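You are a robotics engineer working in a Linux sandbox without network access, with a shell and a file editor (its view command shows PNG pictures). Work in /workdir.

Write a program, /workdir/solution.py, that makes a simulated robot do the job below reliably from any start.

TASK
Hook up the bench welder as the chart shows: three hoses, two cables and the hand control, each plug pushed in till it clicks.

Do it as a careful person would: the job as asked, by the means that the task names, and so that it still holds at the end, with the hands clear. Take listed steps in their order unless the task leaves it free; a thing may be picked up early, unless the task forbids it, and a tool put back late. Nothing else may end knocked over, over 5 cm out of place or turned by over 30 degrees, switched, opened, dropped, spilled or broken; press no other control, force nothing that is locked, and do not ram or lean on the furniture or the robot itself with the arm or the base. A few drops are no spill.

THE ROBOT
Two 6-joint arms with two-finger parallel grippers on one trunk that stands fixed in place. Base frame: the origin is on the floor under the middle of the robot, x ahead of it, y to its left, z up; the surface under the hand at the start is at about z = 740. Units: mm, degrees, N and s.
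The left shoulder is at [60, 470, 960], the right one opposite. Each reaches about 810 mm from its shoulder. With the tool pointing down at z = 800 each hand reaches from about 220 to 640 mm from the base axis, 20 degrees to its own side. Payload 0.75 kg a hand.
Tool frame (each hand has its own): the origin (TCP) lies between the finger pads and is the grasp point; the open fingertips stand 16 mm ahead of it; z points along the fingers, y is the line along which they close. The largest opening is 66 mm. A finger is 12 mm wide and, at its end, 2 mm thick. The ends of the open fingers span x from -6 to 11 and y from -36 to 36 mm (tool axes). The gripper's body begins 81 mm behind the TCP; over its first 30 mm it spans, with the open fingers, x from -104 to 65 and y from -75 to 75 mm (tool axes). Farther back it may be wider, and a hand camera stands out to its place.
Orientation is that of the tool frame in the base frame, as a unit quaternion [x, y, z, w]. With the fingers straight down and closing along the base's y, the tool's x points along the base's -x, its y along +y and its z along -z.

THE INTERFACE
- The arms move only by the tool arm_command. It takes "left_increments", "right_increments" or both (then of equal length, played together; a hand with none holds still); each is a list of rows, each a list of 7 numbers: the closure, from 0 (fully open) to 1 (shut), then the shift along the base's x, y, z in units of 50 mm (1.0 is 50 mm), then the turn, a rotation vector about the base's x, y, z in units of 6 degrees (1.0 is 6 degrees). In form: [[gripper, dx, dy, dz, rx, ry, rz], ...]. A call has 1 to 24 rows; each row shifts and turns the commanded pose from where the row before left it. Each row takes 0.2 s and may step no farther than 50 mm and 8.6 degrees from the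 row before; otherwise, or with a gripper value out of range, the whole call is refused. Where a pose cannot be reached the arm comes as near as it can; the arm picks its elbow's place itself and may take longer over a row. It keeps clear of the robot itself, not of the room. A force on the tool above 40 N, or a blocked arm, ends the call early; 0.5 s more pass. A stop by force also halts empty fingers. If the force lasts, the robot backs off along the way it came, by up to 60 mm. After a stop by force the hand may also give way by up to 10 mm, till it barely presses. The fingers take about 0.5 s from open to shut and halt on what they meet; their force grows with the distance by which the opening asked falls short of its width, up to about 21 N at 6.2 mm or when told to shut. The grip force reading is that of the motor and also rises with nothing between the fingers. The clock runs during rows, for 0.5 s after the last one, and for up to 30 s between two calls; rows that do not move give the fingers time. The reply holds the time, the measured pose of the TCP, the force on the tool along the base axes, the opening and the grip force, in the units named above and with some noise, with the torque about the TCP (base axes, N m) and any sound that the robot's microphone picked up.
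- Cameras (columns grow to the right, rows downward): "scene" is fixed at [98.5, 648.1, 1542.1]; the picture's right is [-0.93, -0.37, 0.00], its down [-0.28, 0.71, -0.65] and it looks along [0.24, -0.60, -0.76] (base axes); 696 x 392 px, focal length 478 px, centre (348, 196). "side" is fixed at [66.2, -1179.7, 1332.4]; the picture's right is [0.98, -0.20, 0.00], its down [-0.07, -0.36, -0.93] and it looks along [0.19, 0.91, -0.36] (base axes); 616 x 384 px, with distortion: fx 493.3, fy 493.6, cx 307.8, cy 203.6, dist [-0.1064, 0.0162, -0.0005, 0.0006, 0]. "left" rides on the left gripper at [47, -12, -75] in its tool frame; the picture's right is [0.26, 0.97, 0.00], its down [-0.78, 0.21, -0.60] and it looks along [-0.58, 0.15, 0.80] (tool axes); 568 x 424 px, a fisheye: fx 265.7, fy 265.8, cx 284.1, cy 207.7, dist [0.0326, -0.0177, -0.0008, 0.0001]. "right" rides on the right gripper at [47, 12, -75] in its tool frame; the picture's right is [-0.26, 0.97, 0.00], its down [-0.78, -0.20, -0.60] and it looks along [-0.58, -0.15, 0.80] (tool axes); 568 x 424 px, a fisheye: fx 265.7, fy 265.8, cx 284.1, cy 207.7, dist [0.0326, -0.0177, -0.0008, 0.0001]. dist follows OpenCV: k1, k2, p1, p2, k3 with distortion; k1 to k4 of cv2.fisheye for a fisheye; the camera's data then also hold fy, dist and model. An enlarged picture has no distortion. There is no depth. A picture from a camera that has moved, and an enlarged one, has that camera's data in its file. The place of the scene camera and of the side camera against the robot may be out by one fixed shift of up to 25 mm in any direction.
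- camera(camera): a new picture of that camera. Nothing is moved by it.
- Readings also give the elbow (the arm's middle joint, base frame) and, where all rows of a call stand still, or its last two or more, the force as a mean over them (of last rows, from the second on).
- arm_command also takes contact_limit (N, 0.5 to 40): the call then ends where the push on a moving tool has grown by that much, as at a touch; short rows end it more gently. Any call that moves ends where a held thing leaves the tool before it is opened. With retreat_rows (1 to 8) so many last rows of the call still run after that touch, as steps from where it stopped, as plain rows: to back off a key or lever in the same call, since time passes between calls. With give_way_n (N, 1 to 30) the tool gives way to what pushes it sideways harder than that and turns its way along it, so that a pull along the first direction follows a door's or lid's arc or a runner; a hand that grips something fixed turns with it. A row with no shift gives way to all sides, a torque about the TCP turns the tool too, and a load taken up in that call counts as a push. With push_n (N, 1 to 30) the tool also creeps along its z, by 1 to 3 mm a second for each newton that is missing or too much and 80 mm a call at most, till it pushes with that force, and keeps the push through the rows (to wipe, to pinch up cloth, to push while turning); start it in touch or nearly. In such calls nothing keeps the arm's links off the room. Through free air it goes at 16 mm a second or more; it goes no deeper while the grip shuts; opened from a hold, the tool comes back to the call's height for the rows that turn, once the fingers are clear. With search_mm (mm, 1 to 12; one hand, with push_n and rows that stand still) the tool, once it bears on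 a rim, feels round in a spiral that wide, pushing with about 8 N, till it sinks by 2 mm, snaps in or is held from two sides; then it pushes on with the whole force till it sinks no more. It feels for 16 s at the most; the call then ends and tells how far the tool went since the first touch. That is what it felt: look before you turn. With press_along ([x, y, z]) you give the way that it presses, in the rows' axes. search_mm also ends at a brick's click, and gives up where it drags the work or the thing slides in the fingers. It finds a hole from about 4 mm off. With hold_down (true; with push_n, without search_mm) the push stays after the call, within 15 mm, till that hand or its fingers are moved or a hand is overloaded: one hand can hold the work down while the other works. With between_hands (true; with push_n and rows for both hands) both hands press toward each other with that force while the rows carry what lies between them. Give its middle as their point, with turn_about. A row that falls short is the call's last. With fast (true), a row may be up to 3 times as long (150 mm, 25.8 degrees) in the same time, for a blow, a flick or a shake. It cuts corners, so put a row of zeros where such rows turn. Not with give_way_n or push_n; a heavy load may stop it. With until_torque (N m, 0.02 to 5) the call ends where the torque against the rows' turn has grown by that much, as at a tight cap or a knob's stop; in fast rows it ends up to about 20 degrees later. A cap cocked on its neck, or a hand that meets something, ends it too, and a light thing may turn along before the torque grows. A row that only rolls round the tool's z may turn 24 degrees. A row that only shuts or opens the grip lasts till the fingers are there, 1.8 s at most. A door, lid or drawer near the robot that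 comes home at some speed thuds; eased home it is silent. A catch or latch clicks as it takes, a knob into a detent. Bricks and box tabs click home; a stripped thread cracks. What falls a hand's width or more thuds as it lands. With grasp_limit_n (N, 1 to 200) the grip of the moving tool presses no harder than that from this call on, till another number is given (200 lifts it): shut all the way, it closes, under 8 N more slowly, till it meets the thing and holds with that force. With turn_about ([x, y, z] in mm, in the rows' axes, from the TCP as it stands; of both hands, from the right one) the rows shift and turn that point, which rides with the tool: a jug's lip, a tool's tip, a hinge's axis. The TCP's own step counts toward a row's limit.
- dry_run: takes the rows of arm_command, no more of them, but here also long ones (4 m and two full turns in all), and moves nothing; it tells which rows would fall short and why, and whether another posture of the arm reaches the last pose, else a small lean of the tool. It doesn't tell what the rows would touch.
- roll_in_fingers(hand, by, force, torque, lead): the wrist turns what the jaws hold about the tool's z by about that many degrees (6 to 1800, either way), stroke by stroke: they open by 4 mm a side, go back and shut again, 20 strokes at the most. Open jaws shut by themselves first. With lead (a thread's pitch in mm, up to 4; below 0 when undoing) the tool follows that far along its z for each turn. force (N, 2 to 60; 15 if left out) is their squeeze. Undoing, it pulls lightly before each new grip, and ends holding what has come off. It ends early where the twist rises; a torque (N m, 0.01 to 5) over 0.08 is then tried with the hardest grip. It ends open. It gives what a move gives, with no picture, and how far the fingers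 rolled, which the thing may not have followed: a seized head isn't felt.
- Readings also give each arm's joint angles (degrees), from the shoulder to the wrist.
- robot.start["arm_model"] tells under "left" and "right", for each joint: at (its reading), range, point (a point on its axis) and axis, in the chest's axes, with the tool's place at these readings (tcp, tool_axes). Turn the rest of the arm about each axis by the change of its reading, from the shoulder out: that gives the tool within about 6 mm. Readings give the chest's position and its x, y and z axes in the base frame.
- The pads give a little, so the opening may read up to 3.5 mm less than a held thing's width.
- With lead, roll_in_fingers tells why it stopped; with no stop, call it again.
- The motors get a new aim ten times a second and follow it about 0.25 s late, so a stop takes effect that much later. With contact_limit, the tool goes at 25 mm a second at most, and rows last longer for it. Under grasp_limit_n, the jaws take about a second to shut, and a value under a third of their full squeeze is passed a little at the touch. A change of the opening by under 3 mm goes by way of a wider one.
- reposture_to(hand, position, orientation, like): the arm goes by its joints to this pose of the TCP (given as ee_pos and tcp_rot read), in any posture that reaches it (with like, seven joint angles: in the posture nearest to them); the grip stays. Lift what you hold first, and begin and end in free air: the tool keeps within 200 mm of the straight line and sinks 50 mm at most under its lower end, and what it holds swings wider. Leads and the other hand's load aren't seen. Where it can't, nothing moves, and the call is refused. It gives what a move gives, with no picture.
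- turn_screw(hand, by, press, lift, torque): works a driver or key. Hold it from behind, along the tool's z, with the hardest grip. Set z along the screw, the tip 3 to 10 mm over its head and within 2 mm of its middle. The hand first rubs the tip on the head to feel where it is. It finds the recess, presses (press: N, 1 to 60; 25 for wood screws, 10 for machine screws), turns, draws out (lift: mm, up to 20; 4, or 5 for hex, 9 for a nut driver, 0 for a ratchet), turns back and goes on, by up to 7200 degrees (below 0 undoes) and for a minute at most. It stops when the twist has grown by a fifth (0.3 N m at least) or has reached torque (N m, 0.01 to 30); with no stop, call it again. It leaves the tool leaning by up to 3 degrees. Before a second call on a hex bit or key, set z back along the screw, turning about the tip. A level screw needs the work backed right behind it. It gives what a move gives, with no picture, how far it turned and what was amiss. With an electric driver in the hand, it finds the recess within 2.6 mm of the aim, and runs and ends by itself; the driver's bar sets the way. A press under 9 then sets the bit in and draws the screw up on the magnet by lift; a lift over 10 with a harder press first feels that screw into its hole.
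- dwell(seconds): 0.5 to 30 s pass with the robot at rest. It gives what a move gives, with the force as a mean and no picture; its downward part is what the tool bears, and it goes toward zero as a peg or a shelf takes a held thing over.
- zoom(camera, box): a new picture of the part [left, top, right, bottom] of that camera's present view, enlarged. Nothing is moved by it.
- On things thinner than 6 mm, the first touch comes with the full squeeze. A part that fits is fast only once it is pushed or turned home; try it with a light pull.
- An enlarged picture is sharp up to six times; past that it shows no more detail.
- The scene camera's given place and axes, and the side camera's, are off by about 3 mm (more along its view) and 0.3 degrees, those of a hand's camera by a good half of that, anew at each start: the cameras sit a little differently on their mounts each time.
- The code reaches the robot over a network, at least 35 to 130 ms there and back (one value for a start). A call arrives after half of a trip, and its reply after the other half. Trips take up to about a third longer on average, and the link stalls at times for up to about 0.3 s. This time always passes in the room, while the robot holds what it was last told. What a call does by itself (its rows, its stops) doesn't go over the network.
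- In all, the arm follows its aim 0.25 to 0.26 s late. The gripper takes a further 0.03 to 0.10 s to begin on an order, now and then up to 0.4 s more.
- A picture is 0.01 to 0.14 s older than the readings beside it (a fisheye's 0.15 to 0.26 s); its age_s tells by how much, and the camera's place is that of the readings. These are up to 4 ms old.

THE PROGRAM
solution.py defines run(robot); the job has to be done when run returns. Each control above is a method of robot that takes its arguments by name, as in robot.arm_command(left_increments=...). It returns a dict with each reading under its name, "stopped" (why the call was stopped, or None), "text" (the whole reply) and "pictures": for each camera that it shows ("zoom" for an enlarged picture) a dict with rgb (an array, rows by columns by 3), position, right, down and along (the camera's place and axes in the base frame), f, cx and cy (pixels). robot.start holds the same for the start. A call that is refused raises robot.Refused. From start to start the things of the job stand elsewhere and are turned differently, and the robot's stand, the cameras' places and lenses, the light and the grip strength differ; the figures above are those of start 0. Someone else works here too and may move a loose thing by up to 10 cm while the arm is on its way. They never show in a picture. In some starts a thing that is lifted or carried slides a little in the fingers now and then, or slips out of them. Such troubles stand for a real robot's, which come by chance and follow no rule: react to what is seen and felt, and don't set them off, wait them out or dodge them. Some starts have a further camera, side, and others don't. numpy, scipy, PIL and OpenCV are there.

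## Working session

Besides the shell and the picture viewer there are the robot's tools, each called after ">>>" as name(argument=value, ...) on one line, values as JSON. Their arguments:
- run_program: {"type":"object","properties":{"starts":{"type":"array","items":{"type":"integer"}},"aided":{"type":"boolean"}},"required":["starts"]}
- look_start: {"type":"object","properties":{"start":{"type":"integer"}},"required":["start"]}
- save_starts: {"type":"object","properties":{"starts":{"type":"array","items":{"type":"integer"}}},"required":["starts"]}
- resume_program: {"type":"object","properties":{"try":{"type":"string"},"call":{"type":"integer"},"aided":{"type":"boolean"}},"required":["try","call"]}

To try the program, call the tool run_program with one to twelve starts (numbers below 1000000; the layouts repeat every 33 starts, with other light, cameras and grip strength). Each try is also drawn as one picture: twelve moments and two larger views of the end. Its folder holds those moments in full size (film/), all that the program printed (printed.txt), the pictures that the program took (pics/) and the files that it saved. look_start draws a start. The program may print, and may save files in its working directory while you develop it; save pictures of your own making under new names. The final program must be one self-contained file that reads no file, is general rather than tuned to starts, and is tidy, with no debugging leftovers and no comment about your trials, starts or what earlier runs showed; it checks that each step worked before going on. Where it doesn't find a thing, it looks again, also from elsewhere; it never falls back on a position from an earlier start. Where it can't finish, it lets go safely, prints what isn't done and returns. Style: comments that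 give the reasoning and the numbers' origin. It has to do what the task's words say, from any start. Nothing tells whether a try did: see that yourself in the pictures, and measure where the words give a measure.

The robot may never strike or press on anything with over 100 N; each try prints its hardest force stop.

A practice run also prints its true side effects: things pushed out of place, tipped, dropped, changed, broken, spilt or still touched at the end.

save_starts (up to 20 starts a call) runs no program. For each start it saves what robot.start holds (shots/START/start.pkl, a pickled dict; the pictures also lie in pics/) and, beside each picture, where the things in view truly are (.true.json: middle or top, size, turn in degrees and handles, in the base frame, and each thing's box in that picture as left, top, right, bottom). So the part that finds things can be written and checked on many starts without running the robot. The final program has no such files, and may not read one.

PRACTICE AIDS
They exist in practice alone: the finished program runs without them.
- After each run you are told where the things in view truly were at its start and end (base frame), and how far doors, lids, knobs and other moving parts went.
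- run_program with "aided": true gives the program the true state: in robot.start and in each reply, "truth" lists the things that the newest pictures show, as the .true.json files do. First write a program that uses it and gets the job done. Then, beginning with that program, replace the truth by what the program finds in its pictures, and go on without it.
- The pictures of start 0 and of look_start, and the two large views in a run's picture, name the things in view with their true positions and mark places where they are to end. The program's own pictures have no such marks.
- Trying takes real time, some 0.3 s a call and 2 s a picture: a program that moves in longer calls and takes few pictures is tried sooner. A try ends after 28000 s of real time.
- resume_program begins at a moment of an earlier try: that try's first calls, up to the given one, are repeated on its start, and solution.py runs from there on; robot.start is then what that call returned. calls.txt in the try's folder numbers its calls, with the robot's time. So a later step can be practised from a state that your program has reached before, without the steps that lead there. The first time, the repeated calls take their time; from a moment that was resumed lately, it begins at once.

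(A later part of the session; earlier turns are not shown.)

```bash
cd /workdir && cat src/a_kin.py src/b_arm.py src/c_view.py
```

```text
"""Hooks up the bench welder as its chart shows: three hoses, two cables and the hand control.

1. Both hand cameras look along the four units.  The sockets' rings tell where these stand, and also by how much
   the arms' readings are out.
2. Each plug is found on the table by its colour and outline, and gripped from above and behind.
3. In front of its socket, plug and ring are measured in one picture.  The pin is set into the hole and pushed
   till the microphone hears the latch click.
4. Each socket is looked at after that, and all again at the end.  A plug that is not in is tried anew.

Lengths are in mm, angles in degrees and forces in N; places are in the base frame unless it says otherwise.
"""
import copy

import cv2
import numpy as np
from scipy.spatial.transform import Rotation

# ---------------------------------------------------------------------------
# Kinematics.  The lengths and ranges are those of the robot's arm_model.
# ---------------------------------------------------------------------------
HANDS = ('left', 'right')
SENSE = {'left': -1.0, 'right': 1.0}      # the arms' roll joints turn in mirrored senses
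SHOULDER = {'left': np.array([60.0, 470.0, 960.0]), 'right': np.array([60.0, -470.0, 960.0])}
UPPER_ARM = np.array([59.5, 0.0, 300.0])
FOREARM = 300.0
WRIST_TO_TCP = 199.7
JOINT_LOW = np.array([-175.0, -104.0, 2.0, -175.0, -105.0, -175.0])
JOINT_HIGH = np.array([175.0, 70.0, 178.0, 175.0, 126.0, 175.0])
FOLDED = 170.0            # with the elbow bent some 3 degrees more, the hand meets its own shoulder
STAND = 282.0, 815.0      # with the TCP nearer and lower than this, the hand's camera meets the robot's stand
UP = np.array([0.0, 0.0, 1.0])
TCP = np.zeros(3)         # as a point of the tool


def rot_x(deg):
    c, s = np.cos(np.radians(deg)), np.sin(np.radians(deg))
    return np.array([[1, 0, 0], [0, c, -s], [0, s, c]])


def rot_y(deg):
    c, s = np.cos(np.radians(deg)), np.sin(np.radians(deg))
    return np.array([[c, 0, s], [0, 1, 0], [-s, 0, c]])


def rot_z(deg):
    c, s = np.cos(np.radians(deg)), np.sin(np.radians(deg))
    return np.array([[c, -s, 0], [s, c, 0], [0, 0, 1]])


def turn(rotvec_deg):
    return cv2.Rodrigues(np.radians(np.asarray(rotvec_deg, float)))[0]


def turn_between(r_from, r_to):
    return Rotation.from_matrix(r_to @ r_from.T).as_rotvec(degrees=True)


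def unit(v):
    return v / np.linalg.norm(v, axis=-1, keepdims=True)


def heading(yaw):
    return rot_z(yaw)[:, 0]


def yaw_of(v):
    return np.degrees(np.arctan2(v[1], v[0]))


def tool_axes(yaw, pitch, roll=0.0):
    """Fingers down, then leaned forward by pitch, rolled about the heading, turned by yaw.

    The hand camera then rides on the near side and looks ahead past the fingers."""
    return rot_z(yaw) @ rot_x(roll) @ rot_y(-pitch) @ np.diag([-1.0, 1.0, -1.0])


def forward(hand, q):
    """The TCP's place and axes for six joint angles."""
    s = SENSE[hand]
    r = rot_z(s * q[0]) @ rot_y(q[1])
    p = SHOULDER[hand] + r @ UPPER_ARM
    r = r @ rot_y(q[2])
    p = p + FOREARM * r[:, 2]
    r = r @ rot_z(s * q[3]) @ rot_y(q[4]) @ rot_z(s * q[5])
    return p + WRIST_TO_TCP * r[:, 2], r


def place_wrist(hand, wrist):
    """The three big joints that bring the wrist's centre to a point (nan out of reach)."""
    w = wrist - SHOULDER[hand]
    out, span = np.hypot(w[0], w[1]), np.linalg.norm(w)
    upper = np.linalg.norm(UPPER_ARM)
    crank = np.degrees(np.arctan2(UPPER_ARM[0], UPPER_ARM[2]))
    if not abs(upper - FOREARM) < span < upper + FOREARM:
        return np.full(3, np.nan)
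    elbow = np.degrees(np.arccos((span ** 2 - upper ** 2 - FOREARM ** 2) / (2 * upper * FOREARM)))
    lift = np.degrees(np.arccos((span ** 2 + upper ** 2 - FOREARM ** 2) / (2 * upper * span)))
    return np.array([SENSE[hand] * yaw_of(w), np.degrees(np.arctan2(out, w[2])) - lift - crank, elbow + crank])


def inverse(hand, p, r, bend=-1.0):
    """Joint angles for a pose.  bend is the sign of the wrist's pitch joint: -1 (hand bent up
    from the forearm) covers all the work at the bench within the joints' ranges."""
    s = SENSE[hand]
    big = place_wrist(hand, p - WRIST_TO_TCP * r[:, 2])
    m = (rot_z(s * big[0]) @ rot_y(big[1] + big[2])).T @ r
    wrist = np.degrees([s * np.arctan2(bend * m[1, 2], bend * m[0, 2]), bend * np.arccos(np.clip(m[2, 2], -1, 1)),
                        s * np.arctan2(bend * m[2, 1], -bend * m[2, 0])])
    return np.r_[big, wrist]


def point_slopes(hand, q, point, joints=6):
    """How a point of the tool moves for each degree of each of the first so many joints."""
    p, r = forward(hand, q)
    poses = [forward(hand, q + step) for step in 0.01 * np.eye(6)[:joints]]
    return np.array([(p2 - p + (r2 - r) @ point) / 0.01 for p2, r2 in poses])


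def bring_tcp(hand, q, goal):
    """q with its three big joints changed so that the TCP lies at goal."""
    q = np.array(q, float)
    for _ in range(8):
        miss = goal - forward(hand, q)[0]
        if np.linalg.norm(miss) < 0.01:
            break
        q[:3] += np.clip(np.linalg.lstsq(point_slopes(hand, q, TCP, 3).T, miss, rcond=None)[0], -15, 15)
    return q


def joint_margin(q):
    """Degrees to the nearest end of a joint's range (-inf out of reach)."""
    return np.min(np.minimum(q - JOINT_LOW, JOINT_HIGH - q)) if np.isfinite(q).all() else -np.inf


# ---------------------------------------------------------------------------
# One arm.  Its joints are soft and stick, so each trails its command by
#     lag = sag + (way it last turned) * play.
# Both terms are learnt from every move (a Kalman filter for each joint) and are
# added to the next command.  The readings are the motors': the true angles are
# the readings plus an offset that the cameras find (see Bench).
# ---------------------------------------------------------------------------
FULL_OPENING = 66.0
AIM_SCATTER = np.array([0.14, 0.13, 0.12, 0.5, 0.2, 0.5])      # how unevenly each joint comes to rest
GIVE = np.array([0.8, 0.21, 0.2, 0.9, 0.4, 1.0])               # degrees that each joint yields per N m


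class Setback(Exception):
    """A step didn't work out; the plug in hand is tried anew."""


class Arm:
    def __init__(self, robot, hand):
        self.robot, self.hand = robot, hand
        self.offset = np.zeros(6)
        self.closure = 0.0
        self.sounds = []
        self.way = np.zeros(6)
        # Sag and play to begin with: gravity loads the shoulder and the elbow, which also stick the most.
        self.lag = np.array([[0.0, 0.17], [-0.7, 0.5], [-0.3, 0.4], [0.0, 0.35], [0.0, 0.25], [0.0, 0.25]])
        self.lag_cov = np.tile(np.diag([0.4 ** 2, 0.08 ** 2]), (6, 1, 1))
        self.read(robot.start)
        self.aim = self.q.copy()
        first = robot.start['pictures'][hand]
        p, r = forward(hand, self.q)
        axes = Rotation.from_matrix(np.c_[first['right'], first['down'], first['along']]).as_matrix()
        self.mount = r.T @ (first['position'] - p), r.T @ axes
        self.mount_error = np.zeros(6)
        self.lens = first['f'], np.array([first['cx'], first['cy']]), np.array(first['rgb'].shape[1::-1])

    def read(self, reply):
        """Takes the readings; the TCP's place is finer than the rounded angles, so it refines them."""
        hand = self.hand
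        angles = np.delete(np.array(reply[hand + '_joint angles'], float), 2)
        self.q = bring_tcp(hand, angles, np.array(reply[hand + '_ee_pos'], float))
        self.opening = reply[hand + '_opening']
        self.force = np.array(reply.get(hand + '_mean force', reply[hand + '_contact_force']))  #DEV
        self.stopped = bool(reply['stopped']) or any('out of reach' in key for key in reply)      # either ends a call
        if reply.get('heard'):
            self.sounds.append(str(reply['heard']))

    def heard(self, sound):
        """How often a sound came while this arm was at work: a latch snaps as it takes and pops as it lets go."""
        return sum(sound in heard for heard in self.sounds)

    def pose(self):
        """The TCP's true place and axes, as well as they are known."""
        return forward(self.hand, self.q + self.offset)

    def where(self, point=TCP):
        p, r = self.pose()
        return p + r @ point

    def camera(self, q):
        """The true place and axes of the hand's camera at the readings q."""
        p, r = forward(self.hand, q + self.offset)
        return p + r @ (self.mount[0] + self.mount_error[:3]), r @ turn(self.mount_error[3:]) @ self.mount[1]

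    def fingers(self):
        """The corners of the two wedge-shaped fingers, first the one on the camera's side."""
        p, r = self.pose()
        wedge = np.array([(x, y + self.opening / 2 + 0.5, z) for xs, ys, z in
                          (((-6, 10.5), (0, 3), 16), ((-12, 18), (2, 28), -45)) for x in xs for y in ys])
        return [p + wedge * [1, side * SENSE[self.hand], 1] @ r.T for side in (1, -1)]

    def picture(self, points, masked=2):
        """An enlarged picture that takes in the given points, as far as they lie within 42 degrees of its axis."""
        place, axes = self.camera(self.q)
        f, centre, size = self.lens
        c = (points - place) @ axes
        pixels = f * np.arctan2(np.hypot(c[:, 0], c[:, 1]), c[:, 2])[:, None] * unit(c[:, :2])
        pixels = np.clip(centre + np.clip(pixels, -195, 195), 0, size)
        low = np.minimum(pixels.min(0), size - 100)
        box = [int(v) for v in (*low, *np.maximum(pixels.max(0), low + 100))]
        view = View(self.robot.zoom(camera=self.hand, box=box)['pictures']['zoom'], place, axes)
        for finger in self.fingers()[:masked]:
            view.cover(finger)
        dev_picture(self, view)  #DEV
        return view

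    def play_rows(self, aims, still):
        """Commands a series of joint angles, one row each, and then holds the last for so many rows."""
        aims = list(aims) + [aims[-1]] * still
        while aims:
            rows, (p0, r0) = [], forward(self.hand, self.aim)
            for p, r in (forward(self.hand, aim) for aim in aims[:24]):
                rows.append([self.closure, *map(float, (p - p0) / 50), *map(float, turn_between(r0, r) / 6)])
                p0, r0 = p, r
            self.read(self.robot.arm_command(**{self.hand + '_increments': rows}))
            if self.stopped:
                # The command is now about the measured pose; what it is off by is learnt as part of the sag.
                self.aim = self.q.copy()
                self.lag_cov[:, 0, 0] += 0.4 ** 2
                raise Setback('the arm was stopped')
            self.aim, aims = aims[:24][-1], aims[24:]

    def aim_for(self, goal, start):
        """The command that brings the joints from start to goal."""
        change = goal - start
        # A joint with next to nothing to do is parked inside its play, where it sticks.
        self.way = np.where(np.abs(change) > 0.4 * AIM_SCATTER, np.sign(change), 0.0)
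        return goal + self.lag[:, 0] + self.way * self.lag[:, 1]

    def follow(self, path, speed=10.0, still=1, free=True):
        """Goes through a list of joint readings at speed mm a row; free says that nothing will be touched."""
        if not np.isfinite(path).all():
            raise Setback('the place is out of reach')
        start, aims = self.q.copy(), [self.aim]
        for last, goal in zip([start] + path, path):
            aims += self.line(aims[-1], self.aim_for(goal, last), speed)
        self.play_rows(aims[1:], still)
        if free:
            self.learn(np.abs(self.q - start).max())

    def relax(self):
        """Stays where it is, but stops pressing."""
        self.follow([self.q], 25.0, free=False)

    def press(self, goal, point, forces):
        """Goes for the readings goal and, at a point of the tool, pushes with each of the forces in turn.

        The waist is four times as soft as the elbow, so merely aiming too deep would push askew
        and jam a pin.  Instead each joint's aim leads by what it yields under its share of the force."""
        levers = point_slopes(self.hand, goal + self.offset, point) / 1000 / np.radians(1)       # in m
        unloaded, aims = self.aim_for(goal, self.q), [self.aim]
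        for force in forces:
            aims += self.line(aims[-1], unloaded + GIVE * (levers @ force), 12.0)
        self.play_rows(aims[1:], 2)

    def line(self, q0, q1, speed):
        """Rows from q0 to q1: the wrist's joints turn evenly, which is safe near its singularity."""
        (p0, r0), (p1, r1) = forward(self.hand, q0), forward(self.hand, q1)
        count = int(max(np.linalg.norm(p1 - p0) / speed, np.linalg.norm(turn_between(r0, r1)) / 6,
                        np.abs(q1 - q0).max() / 10)) + 1
        while True:
            aims = [bring_tcp(self.hand, q0 + t * (q1 - q0), p0 + t * (p1 - p0)) for t in np.arange(1, count) / count]
            aims = [self.clear_of_body(aim) for aim in aims + [q1]]
            # A row may turn by 8.6 degrees at most.
            axes = [r0] + [forward(self.hand, q)[1] for q in aims]
            if max(np.linalg.norm(turn_between(a, b)) for a, b in zip(axes, axes[1:])) < 8 or count > 99:
                return aims
            count += 1 + count // 4

    def clear_of_body(self, q):
        """The nearest aim that the robot will follow: it cuts a call short where the arm would meet its own body."""
        x, y, z = forward(self.hand, q)[0]
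        nearest = STAND[0] - max(0, z - STAND[1])
        q = bring_tcp(self.hand, q, np.array([max(x, nearest), y, z]))
        q[2] = min(q[2], FOLDED)
        return q

    def learn(self, travel):
        """Updates sag and play from where the joints came to rest, leaving out any that was held back."""
        self.lag_cov[:, 0, 0] += (0.01 * travel) ** 2 + 0.01 ** 2      # the sag changes with the posture
        self.lag_cov[:, 1, 1] += (0.002 * travel) ** 2
        for i in np.flatnonzero(self.way * (np.abs(self.aim - self.q) < 3)):
            h = np.array([1.0, self.way[i]])
            gain = self.lag_cov[i] @ h / (h @ self.lag_cov[i] @ h + AIM_SCATTER[i] ** 2)
            self.lag[i] += gain * (self.aim[i] - self.q[i] - h @ self.lag[i])
            self.lag_cov[i] -= np.outer(gain, h @ self.lag_cov[i])
        self.lag[:, 1] = np.clip(self.lag[:, 1], 0.1, 1.2)

    def joints_for(self, goal, axes, point=TCP):
        """The readings at which a point of the tool truly lies at goal."""
        return inverse(self.hand, goal - axes @ point, axes) - self.offset

    def nudge(self, goal, axes, speed=10.0, free=True):
        """Straight to a true pose of the TCP."""
        self.follow([self.joints_for(goal, axes)], speed, free=free)

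    def grip(self, opening):
        """Opens or shuts the fingers; three rows and the call's pause give them the time."""
        self.closure = float(np.clip(1 - opening / FULL_OPENING, 0, 1))
        self.play_rows([self.aim], 3)

    def reposture(self, q):
        """To the readings q by the robot's own joint move, which also makes the commanded pose known."""
        p, r = forward(self.hand, q)
        like = [float(a) for a in np.insert(q, 2, 0.0)]
        self.read(self.robot.reposture_to(hand=self.hand, position=p.tolist(), like=like,
                                          orientation=Rotation.from_matrix(r).as_quat().tolist()))
        self.aim = self.q.copy() if self.stopped else q.copy()

# ---------------------------------------------------------------------------
# Pictures.  Only enlarged ones are used: they are free of distortion.
# ---------------------------------------------------------------------------
SCATTER = np.vstack([np.zeros(5), np.random.default_rng(0).normal(size=(1200, 5))])     # changes of a pose to try


class View:
    """A picture and the place and axes (right, down, along) of the camera that took it."""

    def __init__(self, picture, place, axes):
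        self.rgb = np.asarray(picture['rgb'], np.float32)
        self.smooth = cv2.GaussianBlur(self.rgb, (0, 0), 0.7)
        self.f = picture['f']
        self.centre = np.array([picture['cx'], picture['cy']]) - 0.5      # as array indices
        self.place, self.axes = place, axes
        self.covered = np.zeros(self.rgb.shape[:2], np.uint8)
        self.tints = None
        self._slopes = {}

    def within(self, origin, axes):
        """The same picture, with places counted in another frame."""
        view = copy.copy(self)
        view.place, view.axes = (self.place - origin) @ axes, axes.T @ self.axes
        return view

    def cover(self, points):
        """Masks what lies behind the convex body that has these corners."""
        hull = cv2.convexHull(np.int32(self.project(points).clip(-9999, 9999)))
        cv2.fillConvexPoly(self.covered, hull, 1)
        cv2.polylines(self.covered, [hull], True, 1, 5)

    def project(self, points):
        c = (points - self.place) @ self.axes
        return self.centre + self.f * c[..., :2] / np.maximum(c[..., 2:], 1e-3)

    def rays(self, pixels):
        """Directions in the camera's own axes."""
        return np.concatenate([(pixels - self.centre) / self.f, np.ones(pixels.shape[:-1] + (1,))], -1)

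    def shows(self, pixels, margin=2):
        size = np.array(self.rgb.shape[1::-1])
        return ((pixels >= margin) & (pixels <= size - 1 - margin)).all(-1) & (sample(self.covered, pixels) == 0)

    def slopes(self, blur):
        """The gradients of the colours' logarithms, so that edges count alike in shade and light."""
        if blur not in self._slopes:
            smooth = np.log(cv2.GaussianBlur(self.rgb, (0, 0), blur) + 14.0)
            self._slopes[blur] = [cv2.Scharr(smooth, -1, *d) * (2.5 * blur / 32) for d in ((1, 0), (0, 1))]
        return self._slopes[blur]

    def contrast(self, pixels, normals, blur):
        """The strength of an edge across each normal, less what runs the other way."""
        gx, gy = (sample(g, pixels) for g in self.slopes(blur))
        across = np.linalg.norm(gx * normals[..., :1] + gy * normals[..., 1:], axis=-1)
        along = np.linalg.norm(gy * normals[..., :1] - gx * normals[..., 1:], axis=-1)
        return np.maximum(across - along, 0)


def sample(image, pixels):
    """Interpolated values at any array of pixel places."""
    flat = np.clip(pixels.reshape(-1, 2), -9, 9999).astype(np.float32)
    padded = np.concatenate([flat, np.zeros((-len(flat) % 512, 2), np.float32)]).reshape(-1, 512, 2)
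    values = cv2.remap(image, padded, None, cv2.INTER_LINEAR, borderMode=cv2.BORDER_REPLICATE)
    return values.reshape((-1,) + image.shape[2:])[:len(flat)].reshape(pixels.shape[:-1] + image.shape[2:])


def seek_edges(view, pixels, normals, reach, blur):
    """For each pixel, the distance along its normal to the likeliest edge, and that edge's strength."""
    steps = np.linspace(-reach, reach, 25)
    strength = view.contrast(pixels[:, None] + steps[:, None] * normals[:, None], normals[:, None], blur)
    peak = np.zeros_like(strength, bool)
    peak[:, 1:-1] = (strength[:, 1:-1] >= strength[:, :-2]) & (strength[:, 1:-1] > strength[:, 2:])
    best = np.argmax(peak * np.sqrt(strength) * np.exp(-(steps / reach) ** 2), 1).clip(1, len(steps) - 2)
    rows = np.arange(len(pixels))
    before, at, after = (strength[rows, best + k] for k in (-1, 0, 1))
    shift = np.clip(0.5 * (after - before) / np.maximum(2 * at - before - after, 1e-6), -1, 1)
    return steps[best] + shift * (steps[1] - steps[0]), at * peak[rows, best] * view.shows(pixels)
```

```bash
cd /workdir && cat src/d_ring.py src/e_bench.py src/f_plug.py
```

```text
# ---------------------------------------------------------------------------
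# A socket is a black hole in a coloured ring on a white, upright panel.
# Each point of the ring's rim gives a plane through the camera that touches the
# ring; these planes are linear in the ring's middle.
# ---------------------------------------------------------------------------
RING = 17.0                       # outer radius, the same on every socket
TABLE = 740.0                     # as the task gives it
SOCKET_HEIGHT = TABLE + 55.0      # all four units have their sockets at one height


def circle(count):
    a = np.linspace(0, 2 * np.pi, count, endpoint=False)
    return np.c_[np.cos(a), np.sin(a)]


def ellipse_points(ellipse, count):
    """Points of an OpenCV ellipse and its outward normals."""
    middle, size, angle = ellipse
    axes = rot_z(angle)[:2, :2].T
    return middle + circle(count) * size / 2 @ axes, unit(circle(count) / size @ axes)


def off_ellipse(ellipse, pixels):
    middle, size, angle = ellipse
    return (np.linalg.norm((pixels - middle) @ rot_z(angle)[:2, :2] / size * 2, axis=1) - 1) * np.mean(size) / 2


def rim_steps(view, pixels, normals, level):
    """How clearly each pixel lies on a step from the ring's colour (2.5 px in) to a white above level (2.5 px out).

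    In bright light a grey ring is as white as the panel, and only its thin, dark border (1 px in) shows."""
    inner, border, outer = (sample(view.smooth, pixels + k * normals) for k in (-2.5, -1.0, 2.5))
    white = (outer > level).all(-1) & (outer.min(-1) > 0.6 * outer.max(-1))       # 0.6 allows for a colour cast
    return np.clip(1 - np.minimum(inner, border).min(-1) / (outer.min(-1) + 1), 0, 0.4) * white * view.shows(pixels)


def seek_rim(view, pixels, normals, level, reach):
    """The rim's pixels near those given (the steepest rise towards white), and which of them are clear."""
    steps = np.arange(-reach - 1, reach + 1.1, 0.25)
    whiteness = sample(view.smooth, pixels[:, None] + steps[:, None] * normals[:, None]).min(-1)
    rise = whiteness[:, 4:] - whiteness[:, :-4]
    steps = steps[2:-2]
    weight = np.maximum(rise - 0.6 * rise.max(1, keepdims=True), 0)
    weight *= np.abs(steps - steps[rise.argmax(1), None]) < 2
    found = pixels + (weight @ steps / (weight.sum(1) + 1e-9))[:, None] * normals
    inside = (rise.argmax(1) > 0) & (rise.argmax(1) < len(steps) - 1)
    return found, inside & (rim_steps(view, found, normals, level) > 0.1)


def touching_planes(view, pixels, normals):
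    """The planes' normals in the camera's axes, pointing away from the ring."""
    return unit(np.c_[normals, -(normals * view.rays(pixels)[:, :2]).sum(1)])


def plane_gaps(planes, middle, facing):
    """By how many mm a ring juts through each plane (all in the camera's axes)."""
    return planes @ middle + RING * np.sqrt(1 - (planes @ facing) ** 2)


class Ring:
    """A ring as one picture shows it.  Its colour is taken against the panel's, which takes out the light."""

    def __init__(self, view, planes, colour, hole):
        self.planes = planes
        facing = heading(0) @ view.axes              # the panels face the robot within about 20 degrees
        self.middle = np.linalg.lstsq(planes, -plane_gaps(planes, np.zeros(3), facing), rcond=None)[0]
        self.pixels_per_mm = view.f / np.linalg.norm(self.middle)
        if colour.min() > 0.62 * colour.max():
            self.kind = 'wide' if hole > 0.315 else 'grey'      # holes of 0.345 and 0.287 of the ring's width
        else:
            self.kind = ('red', 'green', 'blue')[colour.argmax()]
        self.socket = None


def find_rings(view):
    """The empty sockets of which at least 60 % of the rim show."""
    value = view.smooth.max(2)
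    dark = np.uint8(value < 0.42 * cv2.morphologyEx(value, cv2.MORPH_CLOSE, np.ones((71, 71), np.uint8)))
    rings = []
    for contour in cv2.findContours(dark, cv2.RETR_LIST, cv2.CHAIN_APPROX_NONE)[0]:
        if not 12 <= len(contour) <= 260:
            continue
        middle, size, angle = hole = cv2.fitEllipse(contour)
        if not 3 < min(size) <= max(size) < 2 * min(size) or not view.shows(np.array(middle)):
            continue
        ragged = np.abs(off_ellipse(hole, contour[:, 0])).max() > 0.9 + 0.04 * size[0]
        if ragged or not dark[int(middle[1]), int(middle[0])]:
            continue
        size = np.add(size, 1.0)                     # the contour runs through the last dark pixels
        colour = np.median(sample(view.smooth, ellipse_points((middle, 2 * size, angle), 36)[0]), 0)
        # A small hole's shape says little about the ring's, so several squeezes are tried with each size.
        squeezed = [np.sqrt(size.prod()) * np.array([k, 1 / k]) for k in np.linspace(0.75, 1.0, 8)]
        guesses = [(middle, s * k, angle) for s in squeezed for k in np.geomspace(2.4, 6.2, 28)]
        pixels, normals = (np.array(a) for a in zip(*(ellipse_points(e, 24) for e in guesses)))
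        ellipse = guesses[rim_steps(view, pixels, normals, 0.8 * colour).mean(1).argmax()]
        for reach, slack in ((3 + 0.05 * max(ellipse[1]), 2.0), (3.0, 0.8), (1.5, 0.5)):
            pixels, normals = ellipse_points(ellipse, 72)
            pixels, clear = seek_rim(view, pixels, normals, 0.8 * colour, reach)
            good = clear
            for tolerance in (3 * slack, slack):
                if good.sum() >= 30:
                    ellipse = cv2.fitEllipse(np.float32(pixels[good]))
                    good = clear & (np.abs(off_ellipse(ellipse, pixels)) < tolerance)
            if good.sum() < 30:
                break
        width = np.sqrt(np.prod(ellipse[1]))
        if good.sum() >= 44 and np.linalg.norm(np.subtract(ellipse[0], middle)) < 0.04 * width:
            planes = touching_planes(view, pixels[good], normals[good])
            white = np.median(sample(view.smooth, (pixels + 2.5 * normals)[good]), 0)
            rings.append(Ring(view, planes, colour / white, np.sqrt(size.prod()) / width))
    return rings


def fit_ring(view, middle, inward, spread):
    """The middle of a partly hidden ring near the given one, and the share of its rim that was found.

    spread is the doubt about its place: inward, sideways and up."""
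    axes = np.array([inward, np.cross(UP, inward), UP])
    spread, spokes = np.asarray(spread, float), circle(120) @ axes[1:]
    pixels = view.project(middle + RING * spokes)
    normals = unit(np.roll(pixels, 1, 0) - np.roll(pixels, -1, 0))[:, ::-1] * [1, -1]
    normals *= np.sign(normals[0] @ (pixels[0] - view.project(middle)))
    level = 0.55 * np.percentile(sample(view.smooth, view.project(middle + 1.3 * RING * spokes)).min(-1), 92)
    change = np.zeros(3)
    for share in (1.0, 0.4, 0.15):
        guesses = change + share * spread * SCATTER[:, :3]
        steps = rim_steps(view, view.project((middle + guesses @ axes)[:, None] + RING * spokes), normals, level)
        change = guesses[np.argmax(steps.mean(1) - 0.001 * ((guesses / spread) ** 2).sum(1))]
    for reach in (4.0, 2.5, 2.0):
        pixels, clear = seek_rim(view, view.project(middle + change @ axes + RING * spokes), normals, level, reach)
        planes = touching_planes(view, pixels[clear], normals[clear])
        slopes = planes @ view.axes.T @ axes.T
        gaps = plane_gaps(planes, (middle - view.place) @ view.axes, inward @ view.axes)
        for _ in range(4):
            weight = 0.5 / (0.08 ** 2 + (gaps + slopes @ change) ** 2)       # a rim is found within 0.08 mm
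            change = -np.linalg.solve(slopes.T * weight @ slopes + np.diag(spread ** -2.0), slopes.T * weight @ gaps)
    return middle + change @ axes, np.sum(np.abs(gaps + slopes @ change) < 0.15) / len(spokes)


# ---------------------------------------------------------------------------
# The bench: where the four units stand.  The rings also serve to calibrate the
# arms, so the units' poses, the joints' offsets and the cameras' mounts are
# fitted together to all the rings seen so far.
# ---------------------------------------------------------------------------
# Each unit's width with its feet, the spacing of its sockets, and those from left to right as its panel names them.
UNITS = {
    'water cooler': (156.0, 62.0, [('RETURN', 'red'), ('SUPPLY', 'blue')]),
    'torch block': (290.0, 60.0, [('COLD', 'blue'), ('HOT', 'red'), ('POWER', 'grey'), ('GAS', 'green')]),
    'welder': (236.0, 58.0, [('GAS', 'green'), ('MINUS', 'grey'), ('REMOTE', 'wide'), ('PLUS', 'grey')]),
    'earth block': (130.0, 0.0, [('WORK', 'grey')]),
}
OFFSET_SD = np.array([1.5, 1.5, 1.5, 2.0, 2.0, 4.0])       # the readings are out by 2 to 6 degrees in all
MOUNT_SD = np.array([1.7, 1.7, 1.7, 0.2, 0.2, 0.2])        # a good half of 3 mm and 0.3 degrees
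SLACK_SD = np.full(6, 0.15)                                # the part of the offsets that changes with the posture


class Unit:
    def __init__(self, name, width, spacing, sockets):
        self.name, self.width, self.spacing = name, width, spacing
        self.pose = None                                   # x, y of the middle of its sockets, and yaw
        self.sockets = [Socket(self, label, kind, ((len(sockets) - 1) / 2 - k) * spacing)
                        for k, (label, kind) in enumerate(sockets)]


class Socket:
    def __init__(self, owner, label, kind, shift):
        self.unit, self.label, self.kind, self.shift = owner, label, kind, shift

    def __str__(self):
        return f"the {self.unit.name}'s {self.label} socket"

    @property
    def inward(self):
        return heading(self.unit.pose[2])

    @property
    def place(self):
        x, y, yaw = self.unit.pose
        return np.array([x, y, SOCKET_HEIGHT]) + self.shift * heading(yaw + 90)


class Sighting:
    """The rings of one picture."""

    def __init__(self, arm, rings):
        self.arm, self.q, self.rings = arm, arm.q.copy(), rings
        self.slack = np.zeros(6)

    def place_of(self, ring):
        place, axes = self.arm.camera(self.q + self.slack)
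        return place + axes @ ring.middle

    def misfit(self):
        """The rims' errors in units of their scatter."""
        place, axes = self.arm.camera(self.q + self.slack)
        errors = []
        for ring in self.rings:
            if ring.socket:
                gaps = plane_gaps(ring.planes, (ring.socket.place - place) @ axes, ring.socket.inward @ axes)
                # Blur widens or narrows a whole rim alike, so its mean gap counts for little.
                errors.append((gaps - 0.9 * gaps.mean()) * ring.pixels_per_mm / 0.3)
        return np.concatenate(errors)


class Bench:
    def __init__(self, arms):
        self.arms = arms
        self.units = {name: Unit(name, *row) for name, row in UNITS.items()}
        self.sightings = []

    def socket(self, name, label):
        return next(socket for socket in self.units[name].sockets if socket.label == label)

    def sockets(self):
        """The sockets whose places are known."""
        return [socket for u in self.units.values() if u.pose is not None for socket in u.sockets]

    def clearance(self, points):
        """How far each point lies in front of the units or beside them, seen from above."""
        gaps = [np.maximum(-c[:, 0], np.abs(c[:, 1]) - u.width / 2) for u in self.units.values() if u.pose is not None
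                for c in [(points - u.pose * [1, 1, 0]) @ rot_z(u.pose[2])]]
        return np.min(gaps, 0) if gaps else np.full(len(points), np.inf)

    def note(self, arm, view):
        """Adds the rings that a picture shows."""
        sighting = Sighting(arm, find_rings(view))
        sighting.rings = [r for r in sighting.rings if abs(sighting.place_of(r)[2] - SOCKET_HEIGHT) < 45]
        self.sightings.append(sighting)
        self.name_pairs(sighting)
        self.adjust()
        if self.name_singles():
            self.adjust()

    def name_pairs(self, sighting):
        """Two rings side by side tell which they are: no pair of kinds occurs twice."""
        rings = sorted(sighting.rings, key=lambda ring: -sighting.place_of(ring)[1])
        for left, right in zip(rings, rings[1:]):
            gap = np.linalg.norm(sighting.place_of(left) - sighting.place_of(right))
            for u in self.units.values():
                for a, b in zip(u.sockets, u.sockets[1:]):
                    # With a hidden ring between them they would be two spacings apart.
                    if (a.kind, b.kind) == (left.kind, right.kind) and 0.5 < gap / u.spacing < 1.5:
                        left.socket, right.socket = a, b
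                        if u.pose is None:
                            u.pose = sighting.place_of(left) * [1, 1, 0] - [0, a.shift, 0]

    def name_singles(self):
        """Names lone rings by the units already placed; the lone grey one right of the welder is WORK."""
        welder, earth = self.units['welder'], self.units['earth block']
        named = False
        for sighting in self.sightings:
            for ring in (r for r in sighting.rings if not r.socket):
                place = sighting.place_of(ring)
                if earth.pose is None and welder.pose is not None and ring.kind == 'grey':
                    if place[1] < welder.sockets[-1].place[1] - 50:
                        earth.pose = place * [1, 1, 0]
                for socket in self.sockets():
                    if socket.kind == ring.kind and np.linalg.norm((socket.place - place) * [0.5, 1, 0.5]) < 20:
                        ring.socket, named = socket, True
        return named

    def adjust(self):
        """Gauss-Newton steps on all the unknowns, which are changed in place."""
        sightings = [s for s in self.sightings if any(ring.socket for ring in s.rings)]
        blocks = [(a.offset, OFFSET_SD) for a in self.arms] + [(a.mount_error, MOUNT_SD) for a in self.arms]
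        blocks += [(u.pose, np.array([1e4, 1e4, 15.0])) for u in self.units.values() if u.pose is not None]
        blocks += [(s.slack, SLACK_SD) for s in sightings]
        ends = np.cumsum([len(values) for values, _ in blocks])
        index = {id(values): np.arange(end - len(values), end) for (values, _), end in zip(blocks, ends)}
        prior = np.concatenate([sd ** -2.0 for _, sd in blocks])
        for _ in range(8):
            normal, pull = np.diag(prior), -prior * np.concatenate([values for values, _ in blocks])
            for s in sightings:
                used = [s.arm.offset, s.arm.mount_error, s.slack]
                used += [u.pose for u in {ring.socket.unit for ring in s.rings if ring.socket}]
                misfit, rows = s.misfit(), []
                for values in used:
                    for k in range(len(values)):
                        values[k] += 1e-3
                        rows.append((s.misfit() - misfit) / 1e-3)
                        values[k] -= 1e-3
                rows, at = np.array(rows), np.concatenate([index[id(values)] for values in used])
                normal[np.ix_(at, at)] += rows @ rows.T
                pull[at] -= rows @ misfit
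            step = np.linalg.solve(normal, pull)
            for values, _ in blocks:
                values += step[index[id(values)]]
            if np.abs(step).max() < 0.3:
                break

# ---------------------------------------------------------------------------
# A plug is a solid of revolution.  Its pose is the middle of its body's front
# face and the axis towards the pin's tip.
# ---------------------------------------------------------------------------
class Shape:
    def __init__(self, pin, pin_radius, body, radius, sleeve_radii, lead_radius, sleeve=9.0, bevel=1.5, nose=1.2):
        self.pin, self.pin_radius, self.body, self.radius = pin, pin_radius, body, radius
        end = -body - sleeve
        self.tail = -end                      # from the body's front to where the lead begins
        self.profile = np.array([
            (pin, pin_radius - nose), (pin - nose, pin_radius), (0, pin_radius), (0, radius),
            (bevel - body, radius), (-body, radius - bevel), (-body, sleeve_radii[0]),
            (end, sleeve_radii[1]), (end, lead_radius), (end - 60, lead_radius + 2)])

    def resting_height(self, axis):
        """The height of the body's middle when it lies on the table or, with a dipping axis, stands on its pin."""
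        return TABLE + max(self.radius, self.pin_radius - (self.body / 2 + self.pin) * axis[2])

    def outline(self, eye):
        """Points of the edges that show from eye (in the plug's axes, x to the tip), and their tangents."""
        points, tangents = [], []
        for s, r in self.profile[:-2]:
            a = np.linspace(0, 2 * np.pi, int(6 * r) + 8, endpoint=False)
            points.append(np.c_[np.full_like(a, s), r * np.cos(a), r * np.sin(a)])
            tangents.append(np.c_[0 * a, -np.sin(a), np.cos(a)])
        for k in (1, 3, 6):                   # the flanks of the pin, the body and the sleeve
            (s0, r0), (s1, r1) = self.profile[k:k + 2]
            slope = (r1 - r0) / (s1 - s0)
            grazing = (r0 + slope * (eye[0] - s0)) / np.hypot(eye[1], eye[2])
            t = np.linspace(0.1, 0.9, int((s0 - s1) / 1.5))[:, None]
            for side in (-1, 1) if abs(grazing) < 1 else ():
                a = np.arctan2(eye[2], eye[1]) + side * np.arccos(grazing)
                p0, p1 = (np.array([s, r * np.cos(a), r * np.sin(a)]) for s, r in self.profile[k:k + 2])
                points.append(p0 + t * (p1 - p0))
                tangents.append(np.tile(unit(p1 - p0), (len(t), 1)))
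        points, tangents = np.concatenate(points), np.concatenate(tangents)
        ray = points[:, None] + np.linspace(0.6, 70, 90)[:, None] * unit(eye - points)[:, None]
        solid = np.interp(-ray[..., 0], -self.profile[:, 0] + 1e-6 * np.arange(10), self.profile[:, 1], 0, 0)
        seen = (np.hypot(ray[..., 1], ray[..., 2]) > solid - 0.03).all(1)
        seen |= seen.sum() < 10               # from within the lead, a fit must still have points to fail on
        return points[seen], tangents[seen]


def plug_axes(axis):
    side = unit(np.cross(UP, axis))
    return np.c_[axis, side, np.cross(axis, side)]


def moved(front, axis, change, pivot):
    """The pose after a change (along, sideways, up in mm; yaw, pitch in degrees) about a point of the axis."""
    axes = plug_axes(axis)
    change = np.asarray(change, float)
    new_axis = unit(axis + np.tan(np.radians(change[..., 3:5])) @ axes[:, 1:].T)
    return front + pivot * axis + change[..., :3] @ axes.T - pivot * new_axis, new_axis


def drawn(view, points, front, axis):
    """The pixels of points given in the plug's axes, for one pose or an array of them."""
    side = unit(np.cross(UP, axis))
    axes = np.stack([axis, side, np.cross(axis, side)], -2)
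    return view.project(front[..., None, :] + points @ axes)


def normals_of(view, points, tangents, front, axis):
    pixels = drawn(view, points, front, axis)
    along = unit(drawn(view, points + 0.1 * tangents, front, axis) - pixels)
    return pixels, along[:, ::-1] * [1, -1]


def fit_plug(view, shape, front, axis, spread):
    """The pose near the given one whose outline the picture's edges bear out best.

    spread is the doubt about each of the five changes of `moved`.
    Returns the pose and the share of the outline that has an edge."""
    pivot = -shape.body / 2
    scale = view.f / np.linalg.norm(front + pivot * axis - view.place)       # pixels per mm
    spread = np.asarray(spread, float)
    change = np.zeros(5)

    def outline():
        pose = moved(front, axis, change, pivot)
        points, tangents = shape.outline((view.place - pose[0]) @ plug_axes(pose[1]))
        pixels, normals = normals_of(view, points, tangents, *pose)
        keep = view.shows(pixels)
        keep |= keep.sum() < 10
        return points[keep], pixels[keep], normals[keep]

    # First a scatter of poses that narrows round the best, on edges that get sharper with it.
    for share in (1.0, 0.5, 0.3, 0.15):
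        points, _, normals = outline()
        guesses = change + share * spread * SCATTER
        blur = float(np.clip(round(0.3 * share * scale * spread[:3].max()), 1, 6))
        contrast = view.contrast(drawn(view, points, *moved(front, axis, guesses, pivot)), normals, blur)
        change = guesses[np.argmax(np.minimum(contrast, 0.3).mean(1) - 0.001 * ((guesses / spread) ** 2).sum(1))]
    # Then least squares on the nearest edges.  A dozen facets stand in for each circle: 0.1 mm of scatter.
    noise = 0.4 + 0.1 * scale
    for reach in noise * np.array([5, 4, 3, 2.5, 2.5]):
        points, pixels, normals = outline()
        gaps, strength = seek_edges(view, pixels, normals, reach, 1.0)
        steps = drawn(view, points, *moved(front, axis, change + 0.01 * np.eye(5), pivot))
        slopes = ((steps - pixels) * normals).sum(-1).T / 0.01
        step = np.zeros(5)
        for _ in range(4):
            # Neighbouring points err alike, so each counts for a quarter.
            weight = 0.25 * np.minimum(strength / 0.12, 1) ** 2 / (noise ** 2 + (gaps - slopes @ step) ** 2)
            step = np.linalg.solve(slopes.T * weight @ slopes + np.diag(spread ** -2.0),
                                   slopes.T * weight @ gaps - change / spread ** 2)
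        change = change + step
    support = np.mean((strength > 0.05) & (np.abs(gaps - slopes @ step) < 1.3 * noise))
    return (*moved(front, axis, change, pivot), support)


def fit_lying(view, shape, front, axis, enough):
    """fit_plug for a plug on the table.  Seen from behind, its flanks fit at many places along it, and it may
    rest on another lead: so the fit begins anew, shifted or tipped, till its support is enough."""
    doubt, fits = [3, 2, 2.5, 3.5, 2.5], []
    for along, tilt in ((0, 0), (-6, 0), (6, 0), (-3, -9), (-3, 9)):
        start = moved(front, axis, [along, 0, abs(tilt) / 3, 0, tilt], -shape.body / 2)
        fits.append(fit_plug(view, shape, *start, doubt))
        new_front, new_axis, _ = fits[-1]
        # A fit that has sunk into the table by more than the cameras' error is slid back along the line of sight.
        middle = new_front - shape.body / 2 * new_axis
        sunk, sight = shape.resting_height(new_axis) - middle[2], view.place - middle
        if sunk > 2.5:
            fits.append(fit_plug(view, shape, new_front + sunk / sight[2] * sight, new_axis, doubt))
        if max(fit[2] for fit in fits) > enough:
            break
    return max(fits, key=lambda fit: fit[2])
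```

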